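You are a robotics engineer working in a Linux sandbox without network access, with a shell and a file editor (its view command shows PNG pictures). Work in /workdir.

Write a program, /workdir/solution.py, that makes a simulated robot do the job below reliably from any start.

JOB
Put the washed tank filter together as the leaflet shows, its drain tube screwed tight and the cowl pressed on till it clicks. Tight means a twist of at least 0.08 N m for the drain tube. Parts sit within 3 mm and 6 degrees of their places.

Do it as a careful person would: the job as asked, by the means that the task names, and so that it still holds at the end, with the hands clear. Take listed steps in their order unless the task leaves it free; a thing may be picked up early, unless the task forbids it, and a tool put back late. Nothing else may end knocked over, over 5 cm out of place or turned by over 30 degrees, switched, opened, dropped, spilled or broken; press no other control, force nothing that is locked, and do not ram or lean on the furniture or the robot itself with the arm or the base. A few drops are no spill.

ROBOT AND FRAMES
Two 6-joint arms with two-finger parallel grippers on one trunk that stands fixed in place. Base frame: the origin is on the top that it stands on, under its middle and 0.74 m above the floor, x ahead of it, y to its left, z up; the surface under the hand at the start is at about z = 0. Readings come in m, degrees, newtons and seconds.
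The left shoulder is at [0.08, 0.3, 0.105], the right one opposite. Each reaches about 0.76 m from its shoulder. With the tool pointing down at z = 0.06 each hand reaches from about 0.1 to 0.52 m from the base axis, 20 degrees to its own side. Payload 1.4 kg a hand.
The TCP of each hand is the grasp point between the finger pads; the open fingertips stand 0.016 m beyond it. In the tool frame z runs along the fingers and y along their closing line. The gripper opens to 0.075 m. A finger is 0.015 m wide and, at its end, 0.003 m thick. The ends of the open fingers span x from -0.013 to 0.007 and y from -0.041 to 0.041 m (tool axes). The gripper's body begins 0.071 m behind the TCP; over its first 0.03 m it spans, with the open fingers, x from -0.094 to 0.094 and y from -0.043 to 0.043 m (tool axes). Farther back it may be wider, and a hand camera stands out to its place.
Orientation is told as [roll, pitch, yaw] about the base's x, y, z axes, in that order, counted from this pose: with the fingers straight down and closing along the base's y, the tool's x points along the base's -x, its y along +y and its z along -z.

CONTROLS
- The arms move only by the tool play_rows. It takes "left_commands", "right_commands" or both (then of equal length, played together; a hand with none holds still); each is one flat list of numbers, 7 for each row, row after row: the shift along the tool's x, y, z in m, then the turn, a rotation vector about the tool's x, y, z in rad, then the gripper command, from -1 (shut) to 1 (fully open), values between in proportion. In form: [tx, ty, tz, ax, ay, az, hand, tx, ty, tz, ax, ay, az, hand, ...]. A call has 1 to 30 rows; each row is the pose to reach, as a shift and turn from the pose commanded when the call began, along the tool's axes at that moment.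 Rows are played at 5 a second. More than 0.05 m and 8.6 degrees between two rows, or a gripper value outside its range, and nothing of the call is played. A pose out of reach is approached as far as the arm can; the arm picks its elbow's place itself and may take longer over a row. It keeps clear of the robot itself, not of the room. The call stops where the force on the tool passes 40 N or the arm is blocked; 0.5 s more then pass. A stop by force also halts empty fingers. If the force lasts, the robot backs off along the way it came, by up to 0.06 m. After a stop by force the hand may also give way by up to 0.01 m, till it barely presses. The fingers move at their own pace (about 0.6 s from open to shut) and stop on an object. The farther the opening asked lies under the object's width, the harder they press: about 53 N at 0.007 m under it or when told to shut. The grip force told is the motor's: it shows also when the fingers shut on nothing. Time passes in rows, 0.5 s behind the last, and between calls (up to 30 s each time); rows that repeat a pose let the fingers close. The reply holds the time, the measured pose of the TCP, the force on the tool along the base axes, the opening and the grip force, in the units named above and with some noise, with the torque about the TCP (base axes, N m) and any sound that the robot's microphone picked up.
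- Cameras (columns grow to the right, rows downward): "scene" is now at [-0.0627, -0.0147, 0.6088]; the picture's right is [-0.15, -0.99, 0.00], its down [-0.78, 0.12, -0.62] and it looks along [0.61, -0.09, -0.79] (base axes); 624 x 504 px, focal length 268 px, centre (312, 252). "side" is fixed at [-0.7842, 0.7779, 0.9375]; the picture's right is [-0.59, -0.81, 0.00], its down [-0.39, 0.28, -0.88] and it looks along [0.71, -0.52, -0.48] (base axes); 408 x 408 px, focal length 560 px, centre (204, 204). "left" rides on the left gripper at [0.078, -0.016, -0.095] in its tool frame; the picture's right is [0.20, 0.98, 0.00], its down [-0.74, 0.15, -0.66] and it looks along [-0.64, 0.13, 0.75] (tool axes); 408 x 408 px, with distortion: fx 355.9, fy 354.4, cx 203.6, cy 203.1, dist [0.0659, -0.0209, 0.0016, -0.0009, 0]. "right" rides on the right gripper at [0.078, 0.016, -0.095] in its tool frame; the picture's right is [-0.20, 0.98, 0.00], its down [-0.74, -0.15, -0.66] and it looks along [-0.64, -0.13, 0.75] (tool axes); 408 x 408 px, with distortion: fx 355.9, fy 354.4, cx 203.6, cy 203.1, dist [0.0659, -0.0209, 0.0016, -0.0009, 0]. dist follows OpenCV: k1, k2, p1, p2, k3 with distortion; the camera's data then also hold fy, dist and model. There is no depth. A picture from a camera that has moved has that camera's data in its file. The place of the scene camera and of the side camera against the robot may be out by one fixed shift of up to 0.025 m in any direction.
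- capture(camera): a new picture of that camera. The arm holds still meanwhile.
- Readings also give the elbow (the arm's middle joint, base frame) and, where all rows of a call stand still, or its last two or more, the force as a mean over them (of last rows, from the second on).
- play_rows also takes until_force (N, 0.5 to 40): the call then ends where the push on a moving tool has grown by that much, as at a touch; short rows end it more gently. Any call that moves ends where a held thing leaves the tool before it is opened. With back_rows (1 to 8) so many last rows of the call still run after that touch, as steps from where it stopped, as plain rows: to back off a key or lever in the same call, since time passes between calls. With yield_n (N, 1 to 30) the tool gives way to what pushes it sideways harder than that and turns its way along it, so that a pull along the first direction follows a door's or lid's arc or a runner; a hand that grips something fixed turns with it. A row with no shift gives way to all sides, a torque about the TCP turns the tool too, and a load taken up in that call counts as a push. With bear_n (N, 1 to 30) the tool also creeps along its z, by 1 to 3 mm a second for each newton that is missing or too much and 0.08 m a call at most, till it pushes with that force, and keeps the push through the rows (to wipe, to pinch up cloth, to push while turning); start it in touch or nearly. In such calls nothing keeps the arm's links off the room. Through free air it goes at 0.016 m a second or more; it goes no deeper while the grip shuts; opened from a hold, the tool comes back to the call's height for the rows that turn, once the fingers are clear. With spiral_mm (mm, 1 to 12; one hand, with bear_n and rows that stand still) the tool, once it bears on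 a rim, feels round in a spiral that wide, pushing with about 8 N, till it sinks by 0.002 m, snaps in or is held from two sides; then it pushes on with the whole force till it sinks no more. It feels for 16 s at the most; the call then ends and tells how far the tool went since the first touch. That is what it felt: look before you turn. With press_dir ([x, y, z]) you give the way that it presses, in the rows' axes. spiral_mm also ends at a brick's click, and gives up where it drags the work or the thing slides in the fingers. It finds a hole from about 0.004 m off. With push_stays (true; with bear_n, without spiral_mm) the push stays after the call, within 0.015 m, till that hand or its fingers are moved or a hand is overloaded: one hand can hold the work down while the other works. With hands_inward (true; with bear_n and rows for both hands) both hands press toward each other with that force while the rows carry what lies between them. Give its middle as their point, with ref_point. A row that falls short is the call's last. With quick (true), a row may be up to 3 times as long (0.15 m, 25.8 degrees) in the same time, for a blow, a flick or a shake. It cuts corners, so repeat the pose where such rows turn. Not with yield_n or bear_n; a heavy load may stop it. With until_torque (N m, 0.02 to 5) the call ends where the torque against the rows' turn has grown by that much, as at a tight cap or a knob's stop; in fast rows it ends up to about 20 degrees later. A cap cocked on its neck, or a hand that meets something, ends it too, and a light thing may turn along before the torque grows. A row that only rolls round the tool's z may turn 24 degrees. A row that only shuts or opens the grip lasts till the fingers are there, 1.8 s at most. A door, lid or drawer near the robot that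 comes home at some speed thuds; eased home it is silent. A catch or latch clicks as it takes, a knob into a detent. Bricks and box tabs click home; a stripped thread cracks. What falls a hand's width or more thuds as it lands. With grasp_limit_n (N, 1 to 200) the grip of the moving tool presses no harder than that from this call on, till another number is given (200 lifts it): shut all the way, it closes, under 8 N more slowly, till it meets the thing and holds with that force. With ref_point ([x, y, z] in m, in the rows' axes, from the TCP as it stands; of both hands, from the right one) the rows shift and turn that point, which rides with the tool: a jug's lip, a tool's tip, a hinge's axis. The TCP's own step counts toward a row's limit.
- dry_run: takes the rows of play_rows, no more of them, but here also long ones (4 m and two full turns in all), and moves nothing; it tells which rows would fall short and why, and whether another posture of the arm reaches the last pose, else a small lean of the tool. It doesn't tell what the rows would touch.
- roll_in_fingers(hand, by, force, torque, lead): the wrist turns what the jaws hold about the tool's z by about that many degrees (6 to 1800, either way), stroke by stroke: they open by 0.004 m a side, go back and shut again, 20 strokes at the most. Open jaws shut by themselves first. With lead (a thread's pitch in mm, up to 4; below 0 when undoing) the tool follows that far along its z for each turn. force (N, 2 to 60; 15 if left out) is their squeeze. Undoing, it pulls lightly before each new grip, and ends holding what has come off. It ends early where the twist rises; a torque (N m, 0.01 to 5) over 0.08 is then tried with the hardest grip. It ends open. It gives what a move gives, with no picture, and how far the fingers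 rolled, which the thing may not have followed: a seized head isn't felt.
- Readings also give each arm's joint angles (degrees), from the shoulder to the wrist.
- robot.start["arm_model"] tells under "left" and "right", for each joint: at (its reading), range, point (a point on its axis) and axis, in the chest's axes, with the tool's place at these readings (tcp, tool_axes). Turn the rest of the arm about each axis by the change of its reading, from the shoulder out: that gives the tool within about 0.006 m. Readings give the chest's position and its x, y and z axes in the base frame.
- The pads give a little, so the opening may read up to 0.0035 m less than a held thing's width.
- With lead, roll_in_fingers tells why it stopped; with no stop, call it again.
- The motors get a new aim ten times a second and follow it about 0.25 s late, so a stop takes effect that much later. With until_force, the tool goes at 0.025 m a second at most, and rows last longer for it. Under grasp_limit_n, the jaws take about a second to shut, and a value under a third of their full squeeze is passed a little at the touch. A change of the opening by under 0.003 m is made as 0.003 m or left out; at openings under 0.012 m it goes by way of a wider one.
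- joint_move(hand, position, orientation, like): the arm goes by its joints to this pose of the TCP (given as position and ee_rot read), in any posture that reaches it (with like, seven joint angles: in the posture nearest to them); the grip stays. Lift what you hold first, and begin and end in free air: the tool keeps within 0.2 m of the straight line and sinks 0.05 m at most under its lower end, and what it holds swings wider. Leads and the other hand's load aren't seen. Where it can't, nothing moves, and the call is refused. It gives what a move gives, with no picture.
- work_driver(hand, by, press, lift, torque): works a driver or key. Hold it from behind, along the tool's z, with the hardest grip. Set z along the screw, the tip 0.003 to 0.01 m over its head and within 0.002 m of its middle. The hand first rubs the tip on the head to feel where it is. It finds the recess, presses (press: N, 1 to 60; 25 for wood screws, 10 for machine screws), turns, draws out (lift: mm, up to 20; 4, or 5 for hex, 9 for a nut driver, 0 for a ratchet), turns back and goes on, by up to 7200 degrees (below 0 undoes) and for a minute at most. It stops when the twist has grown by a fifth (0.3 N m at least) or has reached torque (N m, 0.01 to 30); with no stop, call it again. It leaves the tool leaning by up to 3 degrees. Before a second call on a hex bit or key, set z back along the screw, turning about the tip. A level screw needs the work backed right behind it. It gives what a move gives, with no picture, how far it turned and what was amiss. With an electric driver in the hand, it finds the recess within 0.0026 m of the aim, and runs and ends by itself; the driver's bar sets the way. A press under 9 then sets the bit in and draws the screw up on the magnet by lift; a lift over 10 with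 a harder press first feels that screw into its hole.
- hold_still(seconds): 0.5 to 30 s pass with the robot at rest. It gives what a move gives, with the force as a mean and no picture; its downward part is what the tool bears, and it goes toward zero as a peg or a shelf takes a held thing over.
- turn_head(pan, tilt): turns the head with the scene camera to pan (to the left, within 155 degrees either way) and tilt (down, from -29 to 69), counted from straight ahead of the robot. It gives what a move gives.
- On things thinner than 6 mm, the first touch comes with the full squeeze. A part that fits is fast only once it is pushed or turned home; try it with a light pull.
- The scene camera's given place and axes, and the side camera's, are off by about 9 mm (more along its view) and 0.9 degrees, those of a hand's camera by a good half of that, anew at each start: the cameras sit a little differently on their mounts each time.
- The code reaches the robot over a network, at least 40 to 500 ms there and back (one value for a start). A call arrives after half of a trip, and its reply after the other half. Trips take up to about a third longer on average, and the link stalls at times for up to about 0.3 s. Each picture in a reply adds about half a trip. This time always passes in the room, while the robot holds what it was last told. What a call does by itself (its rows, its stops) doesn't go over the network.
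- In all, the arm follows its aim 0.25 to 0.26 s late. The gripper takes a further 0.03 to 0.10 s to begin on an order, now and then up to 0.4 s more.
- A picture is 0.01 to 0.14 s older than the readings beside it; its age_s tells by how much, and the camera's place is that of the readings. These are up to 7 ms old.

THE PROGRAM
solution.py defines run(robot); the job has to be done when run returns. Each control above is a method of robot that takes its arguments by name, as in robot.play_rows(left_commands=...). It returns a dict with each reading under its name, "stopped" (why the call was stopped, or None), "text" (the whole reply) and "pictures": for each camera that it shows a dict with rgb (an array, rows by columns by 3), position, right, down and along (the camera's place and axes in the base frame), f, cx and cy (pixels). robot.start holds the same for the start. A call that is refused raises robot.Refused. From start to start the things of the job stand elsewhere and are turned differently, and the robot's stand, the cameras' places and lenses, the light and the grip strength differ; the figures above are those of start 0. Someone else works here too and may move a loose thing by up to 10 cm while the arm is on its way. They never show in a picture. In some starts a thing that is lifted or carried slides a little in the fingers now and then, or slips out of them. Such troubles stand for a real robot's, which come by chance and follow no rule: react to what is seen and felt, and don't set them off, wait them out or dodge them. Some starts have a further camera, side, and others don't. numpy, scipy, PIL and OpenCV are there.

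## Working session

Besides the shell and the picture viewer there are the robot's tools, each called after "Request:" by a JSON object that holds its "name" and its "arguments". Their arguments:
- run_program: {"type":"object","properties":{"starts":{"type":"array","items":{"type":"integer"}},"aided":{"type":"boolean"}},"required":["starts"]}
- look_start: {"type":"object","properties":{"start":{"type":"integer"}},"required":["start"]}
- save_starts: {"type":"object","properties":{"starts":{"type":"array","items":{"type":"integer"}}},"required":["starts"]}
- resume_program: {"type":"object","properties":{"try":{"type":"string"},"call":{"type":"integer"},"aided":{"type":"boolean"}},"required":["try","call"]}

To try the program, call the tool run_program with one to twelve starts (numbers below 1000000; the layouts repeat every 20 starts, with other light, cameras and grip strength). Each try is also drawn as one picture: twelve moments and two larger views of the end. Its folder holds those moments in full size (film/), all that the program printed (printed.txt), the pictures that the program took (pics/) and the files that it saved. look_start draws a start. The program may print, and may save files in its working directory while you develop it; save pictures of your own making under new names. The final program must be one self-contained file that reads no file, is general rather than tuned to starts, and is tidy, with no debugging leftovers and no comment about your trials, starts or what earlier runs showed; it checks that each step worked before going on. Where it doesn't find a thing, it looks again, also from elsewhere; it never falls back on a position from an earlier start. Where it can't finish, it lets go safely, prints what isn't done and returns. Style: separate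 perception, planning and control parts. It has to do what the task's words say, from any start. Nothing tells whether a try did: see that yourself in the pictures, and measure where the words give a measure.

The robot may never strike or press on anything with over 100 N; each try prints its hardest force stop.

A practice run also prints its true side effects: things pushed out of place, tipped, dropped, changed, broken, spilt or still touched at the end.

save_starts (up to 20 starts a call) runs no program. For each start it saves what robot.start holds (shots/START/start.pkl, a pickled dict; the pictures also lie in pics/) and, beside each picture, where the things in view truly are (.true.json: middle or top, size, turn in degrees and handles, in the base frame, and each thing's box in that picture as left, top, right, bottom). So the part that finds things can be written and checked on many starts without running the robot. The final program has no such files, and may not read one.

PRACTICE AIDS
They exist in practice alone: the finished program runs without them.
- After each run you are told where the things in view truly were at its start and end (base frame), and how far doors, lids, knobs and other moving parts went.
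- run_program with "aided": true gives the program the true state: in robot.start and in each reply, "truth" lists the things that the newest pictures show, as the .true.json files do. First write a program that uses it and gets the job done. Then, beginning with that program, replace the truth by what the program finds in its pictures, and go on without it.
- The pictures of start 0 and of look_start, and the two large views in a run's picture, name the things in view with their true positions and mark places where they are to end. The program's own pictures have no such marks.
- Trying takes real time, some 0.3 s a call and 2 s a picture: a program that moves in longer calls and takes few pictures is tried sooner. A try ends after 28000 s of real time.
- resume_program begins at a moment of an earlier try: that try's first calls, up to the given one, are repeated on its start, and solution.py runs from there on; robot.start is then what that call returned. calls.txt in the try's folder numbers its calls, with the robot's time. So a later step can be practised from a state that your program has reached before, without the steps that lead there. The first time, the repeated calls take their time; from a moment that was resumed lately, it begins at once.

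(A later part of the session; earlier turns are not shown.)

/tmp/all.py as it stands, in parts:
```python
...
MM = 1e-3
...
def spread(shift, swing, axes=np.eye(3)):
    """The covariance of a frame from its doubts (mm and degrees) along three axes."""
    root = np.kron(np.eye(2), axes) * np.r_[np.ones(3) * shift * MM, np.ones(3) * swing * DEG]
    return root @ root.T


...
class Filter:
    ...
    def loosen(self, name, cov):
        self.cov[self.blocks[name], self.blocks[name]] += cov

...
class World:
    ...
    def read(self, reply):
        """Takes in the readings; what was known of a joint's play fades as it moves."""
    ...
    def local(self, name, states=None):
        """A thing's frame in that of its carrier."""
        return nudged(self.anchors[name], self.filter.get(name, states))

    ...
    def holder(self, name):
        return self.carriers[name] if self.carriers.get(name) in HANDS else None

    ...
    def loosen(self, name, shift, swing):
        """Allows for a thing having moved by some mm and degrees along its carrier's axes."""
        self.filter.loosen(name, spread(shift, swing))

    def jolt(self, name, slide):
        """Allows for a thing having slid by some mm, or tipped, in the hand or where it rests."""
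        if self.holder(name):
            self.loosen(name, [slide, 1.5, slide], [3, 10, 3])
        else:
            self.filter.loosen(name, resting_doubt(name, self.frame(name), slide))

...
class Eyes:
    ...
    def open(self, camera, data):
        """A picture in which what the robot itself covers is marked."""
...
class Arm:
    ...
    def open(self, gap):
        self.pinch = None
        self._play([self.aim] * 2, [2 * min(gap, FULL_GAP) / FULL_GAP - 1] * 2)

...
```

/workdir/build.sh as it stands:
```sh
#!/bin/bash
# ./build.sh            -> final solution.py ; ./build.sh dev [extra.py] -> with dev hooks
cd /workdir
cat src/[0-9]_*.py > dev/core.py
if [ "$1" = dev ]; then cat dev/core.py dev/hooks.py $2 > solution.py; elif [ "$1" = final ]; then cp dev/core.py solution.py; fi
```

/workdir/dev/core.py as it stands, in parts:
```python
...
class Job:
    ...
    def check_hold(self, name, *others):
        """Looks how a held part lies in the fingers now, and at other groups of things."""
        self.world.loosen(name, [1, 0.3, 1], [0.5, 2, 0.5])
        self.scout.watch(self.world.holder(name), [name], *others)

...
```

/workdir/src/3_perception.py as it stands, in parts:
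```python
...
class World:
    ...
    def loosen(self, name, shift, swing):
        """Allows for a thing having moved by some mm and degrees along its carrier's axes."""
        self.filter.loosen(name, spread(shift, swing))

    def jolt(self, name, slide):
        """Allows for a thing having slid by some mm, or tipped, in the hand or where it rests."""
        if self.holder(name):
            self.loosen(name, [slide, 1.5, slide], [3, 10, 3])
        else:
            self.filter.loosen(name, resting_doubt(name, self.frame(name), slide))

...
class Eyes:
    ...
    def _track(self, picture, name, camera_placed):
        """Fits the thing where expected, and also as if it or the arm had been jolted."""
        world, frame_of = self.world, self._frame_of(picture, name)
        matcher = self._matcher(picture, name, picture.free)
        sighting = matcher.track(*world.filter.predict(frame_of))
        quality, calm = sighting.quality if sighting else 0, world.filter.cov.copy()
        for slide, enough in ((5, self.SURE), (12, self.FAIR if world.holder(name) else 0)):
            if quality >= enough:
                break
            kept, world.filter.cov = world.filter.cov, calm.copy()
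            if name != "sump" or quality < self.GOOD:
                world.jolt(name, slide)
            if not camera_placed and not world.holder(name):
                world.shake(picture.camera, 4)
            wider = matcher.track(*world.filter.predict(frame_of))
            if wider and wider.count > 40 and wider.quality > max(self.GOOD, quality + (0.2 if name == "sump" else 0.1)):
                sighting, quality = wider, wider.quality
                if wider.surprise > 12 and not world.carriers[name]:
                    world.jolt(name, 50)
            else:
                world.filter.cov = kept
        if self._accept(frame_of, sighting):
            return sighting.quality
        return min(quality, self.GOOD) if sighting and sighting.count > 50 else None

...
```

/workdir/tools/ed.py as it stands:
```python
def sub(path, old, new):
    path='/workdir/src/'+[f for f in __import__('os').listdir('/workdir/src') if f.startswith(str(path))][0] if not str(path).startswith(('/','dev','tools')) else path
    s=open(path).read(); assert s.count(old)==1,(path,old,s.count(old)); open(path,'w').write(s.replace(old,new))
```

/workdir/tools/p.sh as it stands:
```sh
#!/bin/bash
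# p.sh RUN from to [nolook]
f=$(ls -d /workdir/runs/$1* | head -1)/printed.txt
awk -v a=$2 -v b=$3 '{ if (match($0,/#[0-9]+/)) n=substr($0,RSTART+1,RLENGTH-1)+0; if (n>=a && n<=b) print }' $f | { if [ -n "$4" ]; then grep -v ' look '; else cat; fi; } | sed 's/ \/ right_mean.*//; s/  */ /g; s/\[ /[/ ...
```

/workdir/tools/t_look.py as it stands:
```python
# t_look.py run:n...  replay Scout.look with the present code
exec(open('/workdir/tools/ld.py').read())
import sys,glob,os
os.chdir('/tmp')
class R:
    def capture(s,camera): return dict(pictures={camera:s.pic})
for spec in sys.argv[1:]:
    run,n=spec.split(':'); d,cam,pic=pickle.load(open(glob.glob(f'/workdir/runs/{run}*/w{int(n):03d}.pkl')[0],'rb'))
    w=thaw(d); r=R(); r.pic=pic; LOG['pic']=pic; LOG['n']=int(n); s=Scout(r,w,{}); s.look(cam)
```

View /tmp/s.png

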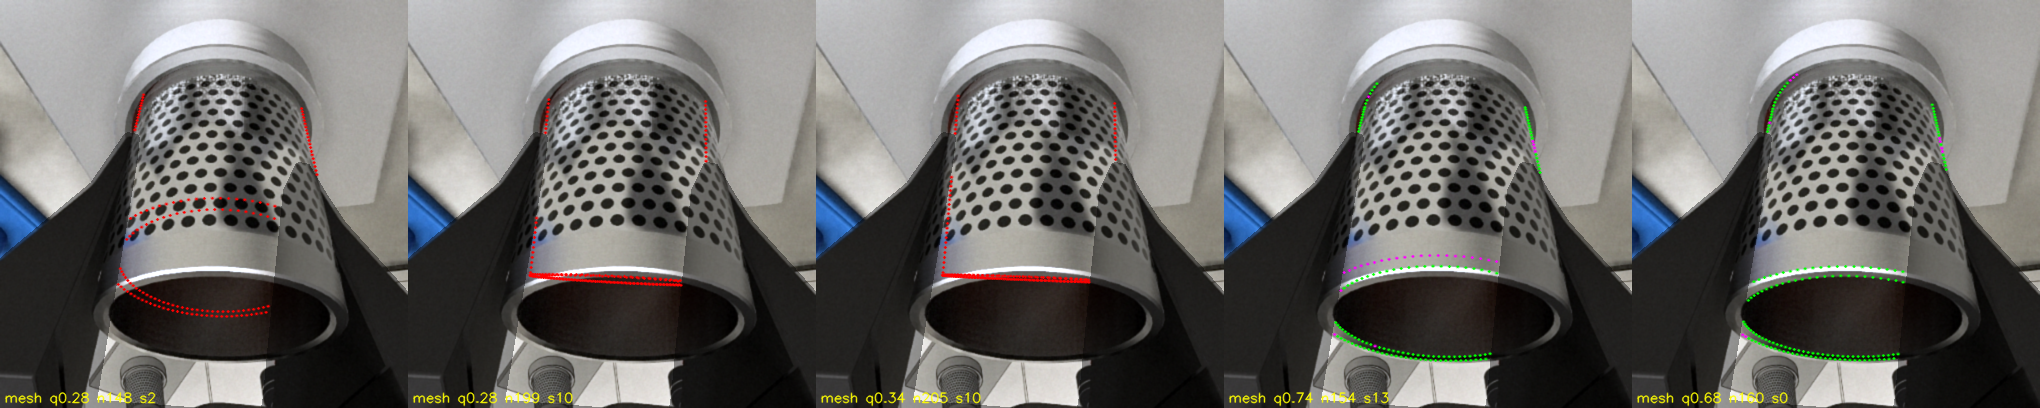

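```bash
cd /workdir && for r in 023_start1 023_start5 022_start0; do echo $r; grep -B0 "in hand" runs/$r/printed.txt | sed 's/.*^//; s/on sump.*in hand/ /' | sed 's/  */ /g; s/\[ /[/g; s/ \]/]/g' | awk '{k=$1; gsub(/[\[\]]/,""); x=$2;y=$3;z=$4;a=$6; if (k!=pk || (x-px)^2+(y-py)^2+(z-pz)^2>4 || (a-pa)^2>0.002) print; pk=k;px=x;py=y;pz=z;pa=a}'; done; W=200 tools/p.sh 023_start1 600 665 | grep -v "settle\|open" | head -90
```

```text
023_start1
 seal -0.42 -22.43 20.91 axis -0.09 0. -1.
--
 seal -0.47 -22.46 21.01 axis -0.09 0.01 -1.
--
 seal -0.5 -22.45 21.07 axis -0.09 0.01 -1.
--
 seal -0.5 -22.44 21.09 axis -0.09 0.01 -1.
--
 seal -0.51 -22.44 21.1 axis -0.09 0. -1.
--
 seal -0.54 -22.47 21.11 axis -0.09 0.01 -1.
--
 seal -0.53 -22.47 21.18 axis -0.09 0. -1.
--
 mesh 7.57 0.56 48.93 axis -0.22 -0.01 -0.97
--
 mesh 7.54 0.14 48.93 axis -0.22 -0. -0.98
--
 mesh 8.83 -0.01 49.31 axis -0.21 -0. -0.98
--
 mesh 8.86 -0.02 49.31 axis -0.21 -0. -0.98
--
 mesh 8.86 -0.01 49.3 axis -0.21 -0. -0.98
--
 mesh 11.1 0.12 48.53 axis -0.22 -0. -0.97
--
 mesh 9.61 0.32 39.2 axis -0.17 -0. -0.99
--
 mesh 9.62 0.32 39.2 axis -0.17 -0. -0.99
--
 basket 22.61 0.21 54.28 axis -0.53 -0. -0.85
--
 basket 22.23 0.14 54.8 axis -0.53 -0. -0.85
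--
 basket 22.16 0.14 54.89 axis -0.53 -0.01 -0.85
--
 basket 22.11 0.17 54.94 axis -0.53 -0.01 -0.85
--
 basket 20.79 0.06 55.17 axis -0.5 -0. -0.86
--
 basket 21.78 0.13 54.74 axis -0.51 -0. -0.86
--
 basket 21.55 0.11 54.71 axis -0.51 -0.01 -0.86
--
 basket 19.85 -0.21 55.93 axis -0.48 0. -0.88
--
 basket 16.32 -0.8 57.45 axis -0.4 0.02 -0.92
--
 basket 11.11 -1.73 59.46 axis -0.29 0.03 -0.96
--
 basket 11.12 -1.72 59.46 axis -0.29 0.03 -0.96
--
 basket 11.13 -1.72 59.46 axis -0.29 0.03 -0.96
--
 basket 10.72 -1.26 60.68 axis -0.27 0.02 -0.96
--
 basket 10.6 -1.1 60.88 axis -0.27 0.02 -0.96
--
 basket 22.8 0. 53.84 axis -0.53 -0. -0.85
--
 basket 22.92 0.19 53.42 axis -0.54 -0.01 -0.84
--
 basket 23.16 0.2 53.11 axis -0.54 -0.01 -0.84
--
 basket 23.16 0.22 53.09 axis -0.54 -0.01 -0.84
--
 basket 23.14 0.23 53.09 axis -0.54 -0.01 -0.84
--
 basket 23.08 0.23 53.04 axis -0.54 -0.01 -0.84
--
 basket 23.11 0.23 52.99 axis -0.54 -0.01 -0.84
--
 basket 23.17 0.25 52.91 axis -0.54 -0.01 -0.84
--
 basket 23.39 0.31 52.6 axis -0.53 -0.01 -0.85
--
 basket 23.37 0.31 52.59 axis -0.53 -0.01 -0.85
--
 basket 23.34 0.31 52.61 axis -0.53 -0.01 -0.85
--
 basket 22.82 0.27 53.09 axis -0.52 -0.01 -0.85
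--
 basket 22.71 0.25 53.1 axis -0.52 -0.01 -0.85
--
 basket 21.08 0.04 54.74 axis -0.49 -0. -0.87
--
 basket 20.6 -0.02 54.33 axis -0.47 0. -0.88
--
 basket 21.72 0. 54.26 axis -0.5 -0. -0.87
--
 basket 22.46 0.28 53.53 axis -0.52 -0.01 -0.85
--
 basket 22.45 0.28 53.52 axis -0.52 -0.01 -0.85
--
 basket 22.41 0.52 53.17 axis -0.53 -0.02 -0.85
--
 basket 22.47 0.56 53.12 axis -0.53 -0.02 -0.85
--
 basket 22.5 0.57 53.09 axis -0.53 -0.02 -0.85
--
 basket 22.82 0.67 53.12 axis -0.52 -0.02 -0.85
--
 basket 23.75 0.78 52.72 axis -0.55 -0.02 -0.83
--
 tube 109.77 0.11 10.14 axis -1. -0. 0.01
--
 tube 109.84 0.13 10.01 axis -1. -0. 0.01
--
 tube 109.84 0.13 10.01 axis -1. -0. 0.01
--
 tube 109.81 0.1 10.17 axis -1. -0. 0.02
--
 tube 109.81 0.1 10.17 axis -1. -0. 0.02
--
 tube 109.82 0.08 10.53 axis -1. -0. 0.02
--
 tube 109.81 0.08 10.55 axis -1. -0. 0.02
--
 tube 109.81 0.08 10.56 axis -1. -0. 0.02
--
 tube 109.81 0.08 10.57 axis -1. -0. 0.02
--
 tube 109.81 0.08 10.57 axis -1. -0. 0.02
--
 cowl 2.94 0.23 22.09 axis -0.43 0. -0.9
--
 cowl 2.91 0.18 22.14 axis -0.43 0. -0.9
--
 cowl 2.84 0.21 22.22 axis -0.43 0. -0.9
--
 cowl 2.83 0.22 22.24 axis -0.43 0. -0.9
--
 cowl 2.81 0.23 22.26 axis -0.43 0. -0.9
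--
 cowl 3.01 0.17 22.07 axis -0.43 0. -0.9
--
 cowl 2.92 0.18 22.01 axis -0.44 0.01 -0.9
023_start5
 seal -0.96 -22.46 21.06 axis -0.09 0.01 -1.
--
 seal 1.26 -22.58 21.43 axis -0.26 0. -0.97
--
 seal 0.93 -22.66 21.56 axis -0.28 0. -0.96
--
 seal 0.91 -22.74 21.82 axis -0.26 -0. -0.97
--
 seal 0.96 -22.71 21.78 axis -0.26 -0. -0.97
--
 seal 0.96 -22.71 21.77 axis -0.26 -0. -0.97
--
 seal 1.55 -22.43 21.89 axis -0.24 0.01 -0.97
--
 seal 1.07 -22.62 21.51 axis -0.26 0. -0.97
--
 mesh 11.22 -0.24 48.45 axis -0.37 0. -0.93
--
 mesh 11.15 -0.15 48.54 axis -0.37 -0. -0.93
--
 mesh 11.63 0.29 48.3 axis -0.38 -0. -0.93
--
 mesh 11.62 0.31 48.31 axis -0.38 -0. -0.93
--
 mesh 11.62 0.34 48.31 axis -0.38 -0. -0.93
--
 mesh 12.28 0.33 47.84 axis -0.38 -0. -0.93
--
 mesh 12.62 0.23 47.54 axis -0.39 -0. -0.92
--
 basket 23.26 0.02 54.7 axis -0.53 -0. -0.85
--
 basket 24.43 -0.24 57.55 axis -0.56 0.01 -0.83
--
 basket 23.83 -0.34 58.57 axis -0.55 0.01 -0.84
--
 basket 23.84 -0.36 58.61 axis -0.55 0.01 -0.84
--
 basket 23.84 -0.38 58.62 axis -0.55 0.01 -0.84
--
 basket 24.31 -0.37 58.19 axis -0.55 0.01 -0.84
--
 basket 24.63 -0.37 57.72 axis -0.56 0.01 -0.83
--
 tube 72.04 -0.28 88.32 axis -0.71 0. -0.71
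--
 tube 72.01 -0.26 88.24 axis -0.71 0. -0.71
--
 tube 71.74 -0.25 88.39 axis -0.7 0. -0.71
--
 tube 71.98 -0.16 88.23 axis -0.71 0. -0.71
--
 tube 72.06 -0.12 88.17 axis -0.71 0. -0.71
--
 tube 72.16 0. 88.12 axis -0.71 0. -0.71
--
 tube 72.31 0.03 88.02 axis -0.71 0. -0.7
--
 tube 72.44 0.06 87.92 axis -0.71 0. -0.7
--
 tube 72.7 0.13 87.69 axis -0.71 -0. -0.7
--
 tube 72.97 0.17 87.54 axis -0.71 -0. -0.7
--
 cowl 3.06 0.08 22.48 axis -0.57 -0.01 -0.82
--
 cowl 3.05 -0.05 22.58 axis -0.57 -0. -0.82
--
 cowl 2.93 -0.13 22.68 axis -0.57 -0. -0.82
--
 cowl 2.86 -0.16 22.74 axis -0.57 -0. -0.82
--
 cowl 2.84 -0.17 22.76 axis -0.57 -0. -0.82
--
 cowl 3.01 -0.12 22.57 axis -0.57 -0. -0.82
--
 cowl 3. -0.06 22.37 axis -0.58 -0.01 -0.82
022_start0
 seal -0.27 -22.5 22.17 axis -0.09 0. -1.
--
 seal -0.51 -22.49 22.17 axis -0.08 -0. -1.
--
 seal -0.52 -22.54 22.45 axis -0.09 0. -1.
--
 seal -0.48 -22.54 22.4 axis -0.09 0. -1.
--
 seal -0.48 -22.54 22.38 axis -0.09 0. -1.
--
 seal -0.45 -22.53 22.35 axis -0.09 -0. -1.
--
 seal -0.37 -22.52 22.41 axis -0.09 0. -1.
--
 mesh 16.24 0.19 44.05 axis -0.55 0. -0.83
--
 mesh 16.29 0.3 44.11 axis -0.55 -0. -0.83
--
 mesh 16.34 0.17 43.1 axis -0.53 -0.01 -0.85
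--
 mesh 16.4 0.12 43. axis -0.53 -0.01 -0.85
--
 mesh 16.42 0.12 42.96 axis -0.53 -0.01 -0.85
--
 mesh 16.44 -0.03 42.32 axis -0.57 -0. -0.82
--
 mesh 16.19 -0.24 42.97 axis -0.58 -0.01 -0.81
--
 basket 14.98 -0.05 57.63 axis -0.37 0. -0.93
--
 basket 15.06 -0.07 57.58 axis -0.37 0. -0.93
--
 basket 15.08 -0.08 58.03 axis -0.36 0. -0.93
--
 basket 15.12 -0.09 57.97 axis -0.36 0. -0.93
--
 basket 15.15 -0.1 57.97 axis -0.36 0. -0.93
--
 basket 15.57 -0.12 57.64 axis -0.37 0. -0.93
--
 basket 15.64 -0.15 57.48 axis -0.37 0. -0.93
--
 tube 55.46 -1.71 102.8 axis -0.54 0.01 -0.84
--
 tube 54.43 -1.68 102.24 axis -0.52 0.01 -0.86
--
 tube 54.26 -1.47 102.28 axis -0.51 0.01 -0.86
--
 tube 54.15 -1.4 102.36 axis -0.51 0.01 -0.86
--
 tube 54.1 -1.37 102.4 axis -0.51 0.01 -0.86
--
 tube 54.25 -1.29 102.35 axis -0.52 0.01 -0.86
--
 tube 54.18 -1.25 102.37 axis -0.51 0.01 -0.86
--
 tube 54.17 -1.22 102.38 axis -0.51 0.01 -0.86
--
 tube 54.37 -1.11 102.22 axis -0.52 0.01 -0.86
--
 tube 54.39 -1.11 102.2 axis -0.52 0.01 -0.86
--
 tube 54.39 -1.12 102.19 axis -0.52 0.01 -0.86
--
 tube 54.38 -1.12 102.22 axis -0.52 0.01 -0.86
--
 tube 54.37 -1.12 102.23 axis -0.52 0.01 -0.86
--
 tube 54.37 -1.12 102.23 axis -0.52 0.01 -0.86
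--
 tube 54.24 0.4 102.51 axis -0.53 -0. -0.85
--
 tube 53.04 -0.1 102.17 axis -0.54 0. -0.84
--
 tube 52.06 -0.2 102.81 axis -0.54 0. -0.84
--
 tube 51.84 -0.18 102.96 axis -0.54 0. -0.84
--
 tube 51.67 -0.14 103.08 axis -0.53 0. -0.85
--
 tube 51.67 -0.13 103.07 axis -0.53 0. -0.85
--
 tube 51.78 -0.16 103.01 axis -0.53 0. -0.85
--
 tube 51.9 -0.19 102.94 axis -0.53 0. -0.85
--
 tube 50.98 -0.23 103.36 axis -0.49 0. -0.87
--
 tube 50.37 -0.22 103.62 axis -0.48 0. -0.88
--
 tube 50.37 -0.22 103.62 axis -0.48 0. -0.88
--
 tube 50.38 -0.22 103.62 axis -0.48 0. -0.88
--
 tube 50.38 -0.22 103.62 axis -0.48 0. -0.88
--
 tube 50.38 -0.22 103.62 axis -0.48 0. -0.88
--
 tube 50.38 -0.21 103.62 axis -0.48 0. -0.88
--
 tube 50.35 -0.23 103.62 axis -0.48 0. -0.88
--
 tube 50.35 -0.22 103.62 axis -0.48 0. -0.88
--
 tube 48.49 -0.44 105.21 axis -0.47 0. -0.88
--
 tube 48.2 -0.4 105.36 axis -0.47 0. -0.88
--
 tube 48.08 -0.38 105.42 axis -0.47 0. -0.88
--
 tube 47.68 -0.36 105.49 axis -0.51 0. -0.86
--
 tube 47.77 -0.37 105.43 axis -0.51 0. -0.86
--
 tube 47.87 -0.39 105.36 axis -0.51 0. -0.86
--
 tube 47.91 -0.44 105.37 axis -0.51 0.01 -0.86
--
 tube 47.98 -0.43 105.31 axis -0.51 0.01 -0.86
--
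 tube 48.1 -0.45 105.22 axis -0.51 0.01 -0.86
--
 tube 48.38 -0.5 105.75 axis -0.48 0. -0.88
--
 tube 48.38 -0.5 105.76 axis -0.48 0. -0.88
--
 tube 48.38 -0.5 105.76 axis -0.48 0. -0.88
--
 tube 48.38 -0.5 105.76 axis -0.48 0. -0.88
--
 tube 48.38 -0.5 105.76 axis -0.48 0. -0.88
--
 tube 48.38 -0.5 105.76 axis -0.48 0. -0.88
--
 tube 48.38 -0.51 105.77 axis -0.48 0. -0.88
--
 tube 48.37 -0.5 105.78 axis -0.48 0. -0.88
--
 cowl 2.3 0.04 23.51 axis -0.43 0.01 -0.9
--
 cowl 1.91 0.02 24.01 axis -0.43 0.01 -0.9
--
 cowl 1.8 0.06 24.11 axis -0.43 0.01 -0.9
--
 cowl 1.77 0.07 24.16 axis -0.43 0.01 -0.9
--
 cowl 1.74 0.07 24.2 axis -0.43 0.01 -0.9
--
 cowl 1.92 0.05 24.06 axis -0.43 0.01 -0.9
--
 cowl 1.86 0.08 24.1 axis -0.44 0.01 -0.9
 #600 look scene corr None: basket q0.80 n100 s0 | board q0.85 n104 s0 | sump q0.49 n152 s0 | tube q0.70 n91 s0 | mesh!(0.36) q0.57 n88 s3 | cowl q0.65 n48 s0
GRASP basket upright right cost 3.1 tilt 32 h 44 q [63. -28. 142. 34. -7. -11.] home 0.4s
 #602 right travel(1) at [148.35 -116.92 113.] miss [-0.18 -0.86 0.85 -0.05 -0.02 0.62] F [-0.9, 0.0, 1.2] Tz 0.06 gap 75.0 0.0
 #603 look right corr [-0.02 0.32 0.72]: basket q0.75 n266 s3 | board q0.89 n156 s9 | sump q0.64 n108 s2 | tube q0.54 n100 s1 | mesh!(0.41) q0.57 n89 s3
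 mesh on sump [-0.34 4.89 10.94] axis [2.3 0.66] 
 #604 right move(1) at [155.28 -94.34 75.71] miss [0.35 -0.26 -1.85 -0.27 -0.02 -0.49] F [0.7, -1.0, -0.2] Tz -0.04 gap 75.0 0.1
 #605 look right corr [1.09 -1.2 -0.38]: basket q0.69 n323 s7 | board q0.83 n153 s3 | tube!(0.41) q0.58 n75 s1 | sump q0.58 n78 s0 | mesh q0.48 n74 s1
 mesh on sump [-0.37 3.61 11.24] axis [2.17 0.76] 
 #606 right move(1) at [156.19 -87.44 65.06] miss [-0.61 -0.77 -0.63 -0.1 0.35 -0.01] F [-0.5, -0.9, -0.4] Tz 0.01 gap 75.0 0.1
 #609 look right corr [-0.09 -0.48 -0.32]: basket q0.69 n346 s0 | board q0.87 n112 s3 | mesh!(0.57) q0.69 n80 s5 | sump q0.61 n76 s0 | tube q0.51 n65 s0
 mesh on sump [0.33 4.22 11.12] axis [2.08 1.92] 
 #610 right grasp(1) at [156.54 -86.78 65.6] F [3.6, 3.2, 2.3] Tz 0.09 gap 57.3 15.7
 #611 look right corr [0.19 0.03 0.1]: basket q0.70 n302 s1 | board q0.84 n116 s2 | sump q0.68 n79 s2 | mesh q0.67 n51 s0 | tube q0.64 n41 s0
 basket on sump [-21.3 -256.04 7.56] axis [0. -0.49] in hand [22.61 0.21 54.28] axis [-0.53 -0. -0.85]
 mesh on sump [0.39 4.01 11.14] axis [2.06 1.97] 
 #612 right move(1) at [157.09 -87.06 98.9] miss [0.35 -0.31 -1.79 0.06 -0.12 0.05] F [0.7, -4.1, -2.6] Tz 0.01 gap 57.3 16.1
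 #613 look right corr [-0.35 -0.34 0.01]: basket q0.72 n301 s0 | board q0.95 n77 s1 | mesh q0.48 n50 s0 | sump q0.60 n46 s0 | tube q0.43 n21 s1
 basket on sump [-21.03 -256.13 40.54] axis [-0.04 -0.62] in hand [22.23 0.14 54.8] axis [-0.53 -0. -0.85]
 mesh on sump [-0.28 1.5 11.24] axis [2.07 1.97] 
== #613 put basket (890s)
 #614 right travel(1) at [181.21 172.42 162.75] miss [0.5 -0.69 1.13 -0.1 0.25 -0.2] F [1.2, 7.3, 2.9] Tz 0.0 gap 57.1 16.3
 #615 look scene corr None: board q0.92 n82 s0 | sump q0.53 n141 s0 | tube!(0.59) q0.73 n80 s1 | mesh q0.56 n60 s0 | cowl q0.78 n48 s0
 #616 look right corr [-1.6 -0.87 -7.65]: basket q0.74 n300 s0 | mesh q0.49 n98 s9 | sump q0.22 n16 s0
 basket on sump [0.67 1.21 96.34] axis [0.88 1.35] in hand [22.16 0.14 54.89] axis [-0.53 -0.01 -0.85]
 mesh on sump [-0.61 -0.05 11.38] axis [2.1 1.99] 
== #616 enter basket (898s)
 #617 right move(1) at [179.69 174.31 148.25] miss [-0.37 2.96 3.47 0.9 -0.36 0.24] F [-1.6, -5.6, -2.6] Tz -0.01 gap 57.1 16.3
 #618 look right corr [0.99 -1.57 -2.76]: basket q0.71 n300 s0 | mesh q0.43 n103 s10 | sump q0.07 n18 s0
 basket on sump [2.81 4.21 87.06] axis [-0.25 -0.44] in hand [22.11 0.17 54.94] axis [-0.53 -0.01 -0.85]
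 mesh on sump [-0.59 0.03 11.37] axis [2.11 2.01] 
 #627 look right corr [1.34 -1.1 -2.11]: basket!(0.39) q0.71 n301 s0 | mesh q0.60 n109 s9 | sump q0.12 n24 s0
 basket on sump [3.99 3.01 84.8] axis [-0.63 -1.85] in hand [20.79 0.06 55.17] axis [-0.5 -0. -0.86]
 mesh on sump [-0.58 0.06 11.38] axis [2.11 1.99] 
 #636 right move(1) at [181.62 179.5 144.65] miss [1.22 7.44 14. 2.93 -0.81 0.27] F [1.3, 1.3, 5.8] Tz 0.01 gap 57.1 16.2
 #637 look right corr [-0.85 -2.87 -5.73]: basket q0.71 n300 s1 | mesh!(0.29) q0.51 n114 s2
 basket on sump [2.64 7.87 80.75] axis [-0.43 -0.97] in hand [21.78 0.13 54.74] axis [-0.51 -0. -0.86]
 mesh on sump [0.65 3.68 11.4] axis [2.14 2.01] 
 #638 right move(1) at [183.53 174.68 143.07] miss [1.84 -1.24 -1.59 -0.35 0.13 -0.28] F [2.2, 8.7, 4.6] Tz -0.07 gap 57.1 16.3
 #639 look right corr [-0.25 -0.43 1.54]: basket q0.75 n300 s4 | mesh q0.54 n105 s5
 basket on sump [4.88 4.37 86.36] axis [0.07 0.15] in hand [21.55 0.11 54.71] axis [-0.51 -0.01 -0.86]
 mesh on sump [-1.26 0.14 11.37] axis [2.21 2.07] 
 #648 look right corr [-1.72 0.04 -1.42]: basket!(0.41) q0.74 n298 s0 | mesh q0.54 n107 s6
 basket on sump [0.95 6.55 85.07] axis [-0.97 -2.68] in hand [19.85 -0.21 55.93] axis [-0.48 0. -0.88]
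 mesh on sump [-5.25 1.02 11.41] axis [2.28 2.05] 
 #657 right move(1) at [176.28 172.86 143.47] miss [0.3 -0.72 12.33 1.23 -0.58 -0.15] F [-0.7, -1.4, 7.0] Tz 0.02 gap 57.0 16.1
 #658 look right corr [-0.19 -0.48 -1.32]: basket!(0.61) q0.77 n295 s1 | mesh q0.59 n112 s2 | sump q0.14 n31 s4
 basket on sump [-0.5 6.99 83.93] axis [-2.3 -5.81] in hand [16.32 -0.8 57.45] axis [-0.4 0.02 -0.92]
 mesh on sump [-6.3 1.58 11.43] axis [2.3 2.01] 
 #659 right move(1) at [176.46 173.69 145.03] miss [-0.43 -1.7 -0.71 -0.44 -0.21 0.12] F [2.8, 6.9, 6.6] Tz 0.07 gap 57.0 16.4
 #660 look right corr [-0.15 -0.42 -0.63]: basket!(0.17) q0.77 n302 s2 | mesh q0.60 n116 s0 | sump q0.29 n60 s2
 basket on sump [-0.56 6.64 85.08] axis [-2.46 -5.81] in hand [11.11 -1.73 59.46] axis [-0.29 0.03 -0.96]
 mesh on sump [-6.28 1.82 11.44] axis [2.27 1.94] 
Setback: a pose is out of the arm's reach
== #660 recover (1016s)
 #661 right move(1) at [175.13 168.46 148.33] miss [-1.18 -4.82 -17.96 -3.53 1.23 0.1] F [2.2, 10.1, 4.1] Tz 0.0 gap 57.0 16.1
 #663 right travel(2) at [253.76 -342.71 192.22] miss [-1.77 -1.13 2.22 -0.34 0.38 -0.16] F [-0.5, -0.2, -0.6] Tz 0.0 gap 57.0 16.6
 #664 look scene corr None: board q0.89 n129 s0 | sump q0.54 n152 s0 | tube q0.73 n91 s0 | mesh q0.43 n86 s4 | cowl q0.77 n48 s0
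 #665 left travel(1) at [167.9 193.61 127.81] miss [-0.97 -0.09 0.08 -0.01 0.09 -0.41] F [2.3, -0.4, 0.9] Tz -0.07 gap 75.0 0.0
```

```bash
cd /workdir && cat > /tmp/e.py <<'EOF'
exec(open('/workdir/tools/ed.py').read())
sub(3, '''        """Allows for a thing having moved by some mm and degrees along its carrier's axes."""
        self.filter.loosen(name, spread(shift, swing))
''', '''        """Allows for a thing having moved by some mm and degrees along its carrier's axes, a held one about the pads."""
        lever = np.eye(6)
        if self.holder(name):
            lever[:3, 3:] = np.cross(np.eye(3), self.local(name)[:3, 3] - [0, 0, 10 * MM]).T
        self.filter.loosen(name, lever @ spread(shift, swing) @ lever.T)
''')
sub(3, '''    def jolt(self, name, slide):
        """Allows for a thing having slid by some mm, or tipped, in the hand or where it rests."""
        if self.holder(name):
            self.loosen(name, [slide, 1.5, slide], [3, 10, 3])
''', '''    def jolt(self, name, slide, tip=0):
        """Allows for a thing having slid by some mm where it is; in the fingers it may also have tipped by some degrees."""
        if self.holder(name):
            self.loosen(name, [slide, 0.2 + slide / 8, slide], [0.4 + tip / 6, tip, 0.4 + tip / 6])
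''')
sub(3, '''        for slide, enough in ((5, self.SURE), (12, self.FAIR if world.holder(name) else 0)):
''', '''        for slide, tip, enough in ((5, 8, self.SURE), (12, 1, self.FAIR if world.holder(name) else 0)):
''')
sub(3, "world.jolt(name, slide)", "world.jolt(name, slide, tip)")
sub(6, '''        self.world.loosen(name, [1, 0.3, 1], [0.5, 2, 0.5])
''', '''        self.world.jolt(name, 1, 2)
''')
sub(6, '''            world.loosen(name, [1, 0.3, 1], [0.5, 2, 0.5])
''', '''            world.jolt(name, 1, 2)
''')
EOF
python3 /tmp/e.py && ./build.sh dev && python3 tools/t_look.py 023_start1:572 023_start1:575 023_start1:660 023_start1:658 | cut -c1-200; cat tools/t_plan.py
```

```text
  #572 look left corr [-0.12 -0.18  0.12]: sump q0.61 n284 s0 | mesh!(0.37) q0.68 n207 s4 | board q0.79 n31 s1
       mesh on sump [ 0.25  0.4  29.72] axis [-2.94  1.64] in hand [ 9.61  0.32 39.21] axis [-0.17 -0.   -0.99]
  #575 look left corr [-0.33 -0.09 -0.23]: sump q0.59 n286 s0 | mesh!(0.28) q0.60 n182 s6
       mesh on sump [ 0.02 -0.18 21.46] axis [ 1.48 -0.33] in hand [ 5.66 -0.35 27.92] axis [-0.18  0.01 -0.98]
  #660 look right corr [-0.15 -0.44 -0.57]: basket!(0.17) q0.77 n302 s1 | mesh q0.60 n116 s0 | sump q0.28 n60 s1
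       basket on sump [-0.54  6.69 85.1 ] axis [-2.45 -5.83] in hand [11.05 -1.74 59.53] axis [-0.29  0.03 -0.96]
       mesh on sump [-6.28  1.83 11.44] axis [2.27 1.94] 
  #658 look right corr [-0.19 -0.48 -1.33]: basket!(0.61) q0.76 n295 s1 | mesh q0.59 n112 s2 | sump q0.13 n31 s3
       basket on sump [-0.46  7.05 83.89] axis [-2.31 -5.83] in hand [16.28 -0.82 57.51] axis [-0.4   0.02 -0.92]
       mesh on sump [-6.3   1.57 11.44] axis [2.3  2.01] 
exec(open('/workdir/tools/ld.py').read())
import sys
for s in map(int,sys.argv[1:]):
    w=thaw(pickle.load(open(f'/workdir/dev/world{s}.pkl','rb'))); print('==',s,'sump',w.frame('sump')[:2,3],'board',w.frame('board')[:2,3],flush=True)
    for h in HANDS: w.joints[h]=w.arms[h].solve(parking_pose(w,h))[0]
    for h in HANDS:
        for n in ('sump','board'):
            if plan_view(w,h,w.middle(n),.27) is None: print('NO VIEW',h,n)
    for n in ('seal','mesh','basket','tube','cowl'):
        try:
            for k in range(3):
                g,seat=plan_next_move(w,n,[])
                if seat.mouths: break
                w.place(n,seat.frame,spread(1,1))
        except StepFailed as e: print('FAIL',e)
        w.place(n,seat_of(w,n).frame,spread(1,1)); w.hand_over(n,'sump')
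        try:
            if n=='seal': t=plan_tamping(w,None)[1]; w.forget('seal'); plan_tamping(w,t)
            if n=='tube': plan_strokes(w); w.place(n,level(w,'sump',14.3),spread(1,1)); w.hand_over(n,'sump')
        except StepFailed as e: print('FAIL',e)
```

```bash
cd /workdir && (python3 tools/t_plan.py 0 1 2 3 4 5 6 7 8 9 > /tmp/a.txt 2>&1 & python3 tools/t_plan.py 10 11 12 13 14 15 16 17 18 19 > /tmp/b.txt 2>&1; wait); cat /tmp/a.txt /tmp/b.txt | sed 's/  */ /g; s/\[ /[/g; s/ \]/]/g; s/GRASP //; s/upright //; s/ home.*//; s/ q \[.*\]$//; s/ tilt /\//; s/ cost / /; s/ h [0-9]*//; s/left/L/; s/right/R/' | tr '\n' ';' | sed 's/;==/\n==/g' | cut -c1-330
```

```text
== 0 sump [0.34 0.15] board [0.34 -0.08];seal L 3.7/5;TAMP L/0;TAMP L/0;mesh L 2.4/32;basket L 2.0/22;tube L 2.0/32;STROKES L/12 angle 112;cowl L 2.0/25
== 1 sump [0.15 0.18] board [0.16 -0.03];seal L 4.0/5;TAMP L/0;TAMP L/0;mesh L 0.7/12;basket L 1.8/22;tube lying R 3.6/90;STROKES L/22 angle 112;cowl R 3.9/35
== 2 sump [0.29 0.12] board [0.29 -0.09];seal L 3.5/5;TAMP L/0;TAMP L/0;mesh L 1.9/22;basket L 1.9/22;tube L 1.9/32;STROKES L/12 angle 112;cowl L 1.9/25
== 3 sump [0.31 0.15] board [0.31 -0.06];seal L 3.6/5;TAMP L/0;TAMP L/0;mesh L 1.9/22;basket L 1.7/12;tube L 1.9/32;STROKES L/12 angle 112;cowl L 1.9/25
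== 4 sump [0.34 0.13] board [0.34 -0.08];seal L 3.7/5;TAMP L/0;TAMP L/0;mesh L 2.4/32;basket L 2.0/22;tube L 2.0/32;STROKES L/12 angle 112;cowl L 2.1/25
== 5 sump [0.3 0.14] board [0.3 -0.08];seal L 3.6/5;TAMP L/0;TAMP L/0;mesh L 1.9/22;basket L 1.9/22;tube L 1.9/32;STROKES L/12 angle 112;cowl L 1.9/25
== 6 sump [0.34 0.13] board [0.34 -0.08];seal L 3.7/5;TAMP L/0;TAMP L/0;mesh L 2.4/32;basket L 2.0/22;tube L 2.0/32;STROKES L/12 angle 112;cowl L 2.0/25
== 7 sump [0.35 0.14] board [0.36 -0.08];seal L 3.8/5;TAMP L/0;TAMP L/0;mesh L 2.4/32;basket L 2.0/22;tube lying R 8.6/50;STROKES L/12 angle 112;cowl L 2.1/25
== 8 sump [0.35 0.1] board [0.35 -0.11];seal L 4.0/5;TAMP L/0;TAMP L/0;mesh L 2.5/32;basket L 2.1/22;tube L 2.1/32;STROKES L/12 angle 112;cowl L 2.2/25
== 9 sump [0.32 0.14] board [0.32 -0.08];seal L 4.0/5;TAMP L/0;TAMP L/0;mesh L 1.9/22;basket L 1.9/22;tube L 1.9/22;STROKES L/12 angle 112;cowl L 2.0/25
== 10 sump [0.27 0.11] board [0.27 -0.1];seal L 3.5/5;TAMP L/0;TAMP L/0;mesh L 1.9/22;basket L 1.8/22;tube L 1.8/32;STROKES L/12 angle 112;cowl L 1.9/25
== 11 sump [0.3 0.15] board [0.29 -0.06];seal L 3.5/5;TAMP L/0;TAMP L/0;mesh L 1.8/22;basket L 1.2/12;tube L 1.8/32;STROKES L/12 angle 112;cowl L 1.9/25
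== 12 sump [0.31 0.14] board [0.31 -0.07];seal L 3.6/5;TAMP L/0;TAMP L/0;mesh L 1.9/22;basket L 1.9/22;FAIL no hand can take the tube where it is and bring it to its place;STROKES L/12 angle 112;cowl L 1.9/25
== 13 sump [0.34 0.12] board [0.33 -0.07];seal L 3.7/5;TAMP L/0;TAMP L/0;mesh L 2.6/32;basket L 2.0/22;tube lying R 4.1/90;STROKES L/12 angle 112;cowl L 2.1/25
== 14 sump [0.26 0.24] board [0.26 0.03];seal L 3.3/5;TAMP L/0;TAMP L/0;mesh L 0.8/12;basket L 1.0/12;tube L 1.6/32;STROKES L/12 angle 112;cowl L 1.9/25
== 15 sump [0.32 0.12] board [0.32 -0.09];seal L 3.7/5;TAMP L/0;TAMP L/0;mesh L 2.3/32;basket L 2.0/22;tube L 2.0/32;STROKES L/12 angle 112;cowl L 2.0/25
== 16 sump [0.32 0.16] board [0.33 -0.04];seal L 3.6/5;TAMP L/0;TAMP L/0;mesh L 1.9/22;basket L 1.3/12;tube lying R 4.1/90;STROKES L/12 angle 112;cowl L 1.9/25
== 17 sump [0.34 0.13] board [0.34 -0.08];seal L 3.7/5;TAMP L/0;TAMP L/0;mesh L 2.4/32;basket L 2.0/22;tube lying L 5.7/75 q [-30. 43. 72. 68. 17. -32.] REST [180. 189.14 10.17] axis [-0. -1. 0.05] 11.4s;tube lying L 2.1/70;STROKES L/12 angle 112;cowl L 2.1/25
== 18 sump [0.31 0.13] board [0.31 -0.08];seal L 4.4/5;TAMP L/0;TAMP L/0;mesh L 2.1/22;basket L 1.9/22;tube lying R 3.0/60;STROKES L/12 angle 112;cowl L 2.0/25
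== 19 sump [0.33 0.14] board [0.34 -0.08];seal L 3.7/5;TAMP L/0;TAMP L/0;mesh L 2.3/32;basket L 2.0/22;tube lying L 4.1/90 q [-50. 36. 77. 60. -4. 22.] REST [180. 189.14 10.17] axis [-0. -1. 0.05] 10.7s;tube lying L 2.0/70;STROKES L/12 angle 112;cowl L 2.0/25;
```

```bash
cd /workdir && cat tools/t_scene.py; ls -la dev/world1[27].pkl; python3 - <<'EOF'
import cv2,numpy as np
ims=[]
for s in (1,7,12,13,16,17,18,19):
    im=cv2.imread(f'/workdir/shots/{s}/pics/000_scene.png'); 
    im=cv2.resize(im[170:400,170:450],None,fx=1.75,fy=1.75,interpolation=cv2.INTER_CUBIC); cv2.putText(im,str(s),(4,20),0,.7,(0,0,255),2); ims.append(im)
cv2.imwrite('/tmp/s.png',np.vstack([np.hstack(ims[:4]),np.hstack(ims[4:])]))
EOF
```

```text
exec(open('/workdir/tools/ld.py').read())
import sys
ims=[]; DBG['quiet']=True
for s in range(int(sys.argv[1]),int(sys.argv[2])):
    st=pickle.load(open(f'/workdir/shots/{s}/start.pkl','rb')); w=World(st); e=Eyes(w); t=time.time()
    for h in HANDS: e.calibrate(h,st['pictures'][h])
    DBG['draw']=[]
    p=e.open('scene',st['pictures']['scene'])
    for n in THINGS:
        sq=(w.middle('board'),Scout.NEARBY) if n in PARTS and w.knows('board') else (Scout.TABLE_MIDDLE,Scout.TABLE_SPAN)
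        e.find(p,n,('upright','lying') if n=='tube' else ('upright',),*sq)
    if s<20: pickle.dump(freeze(w),open(f'/workdir/dev/world{s}.pkl','wb'))
    c=p.project(apply(inverse(w.camera(p)),w.frame('board')[:3,3]+[0.02,.08,0])) if w.knows('board') else np.array([300,250])
    im,tx=overlay(p,1.8,(c[0]-105,c[1]-70,c[0]+105,c[1]+90)); ims.append(im); print(s,re.sub(r'\* | s0| n\d+','',tx),stance_of(w.frame('tube')) if w.knows('tube') else None,'%.1fs'%(time.time()-t),flush=True)
sheet(ims,5)
-rw-r--r-- 1 agent agent 71290 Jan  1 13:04 dev/world12.pkl
-rw-r--r-- 1 agent agent 71290 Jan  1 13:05 dev/world17.pkl
```

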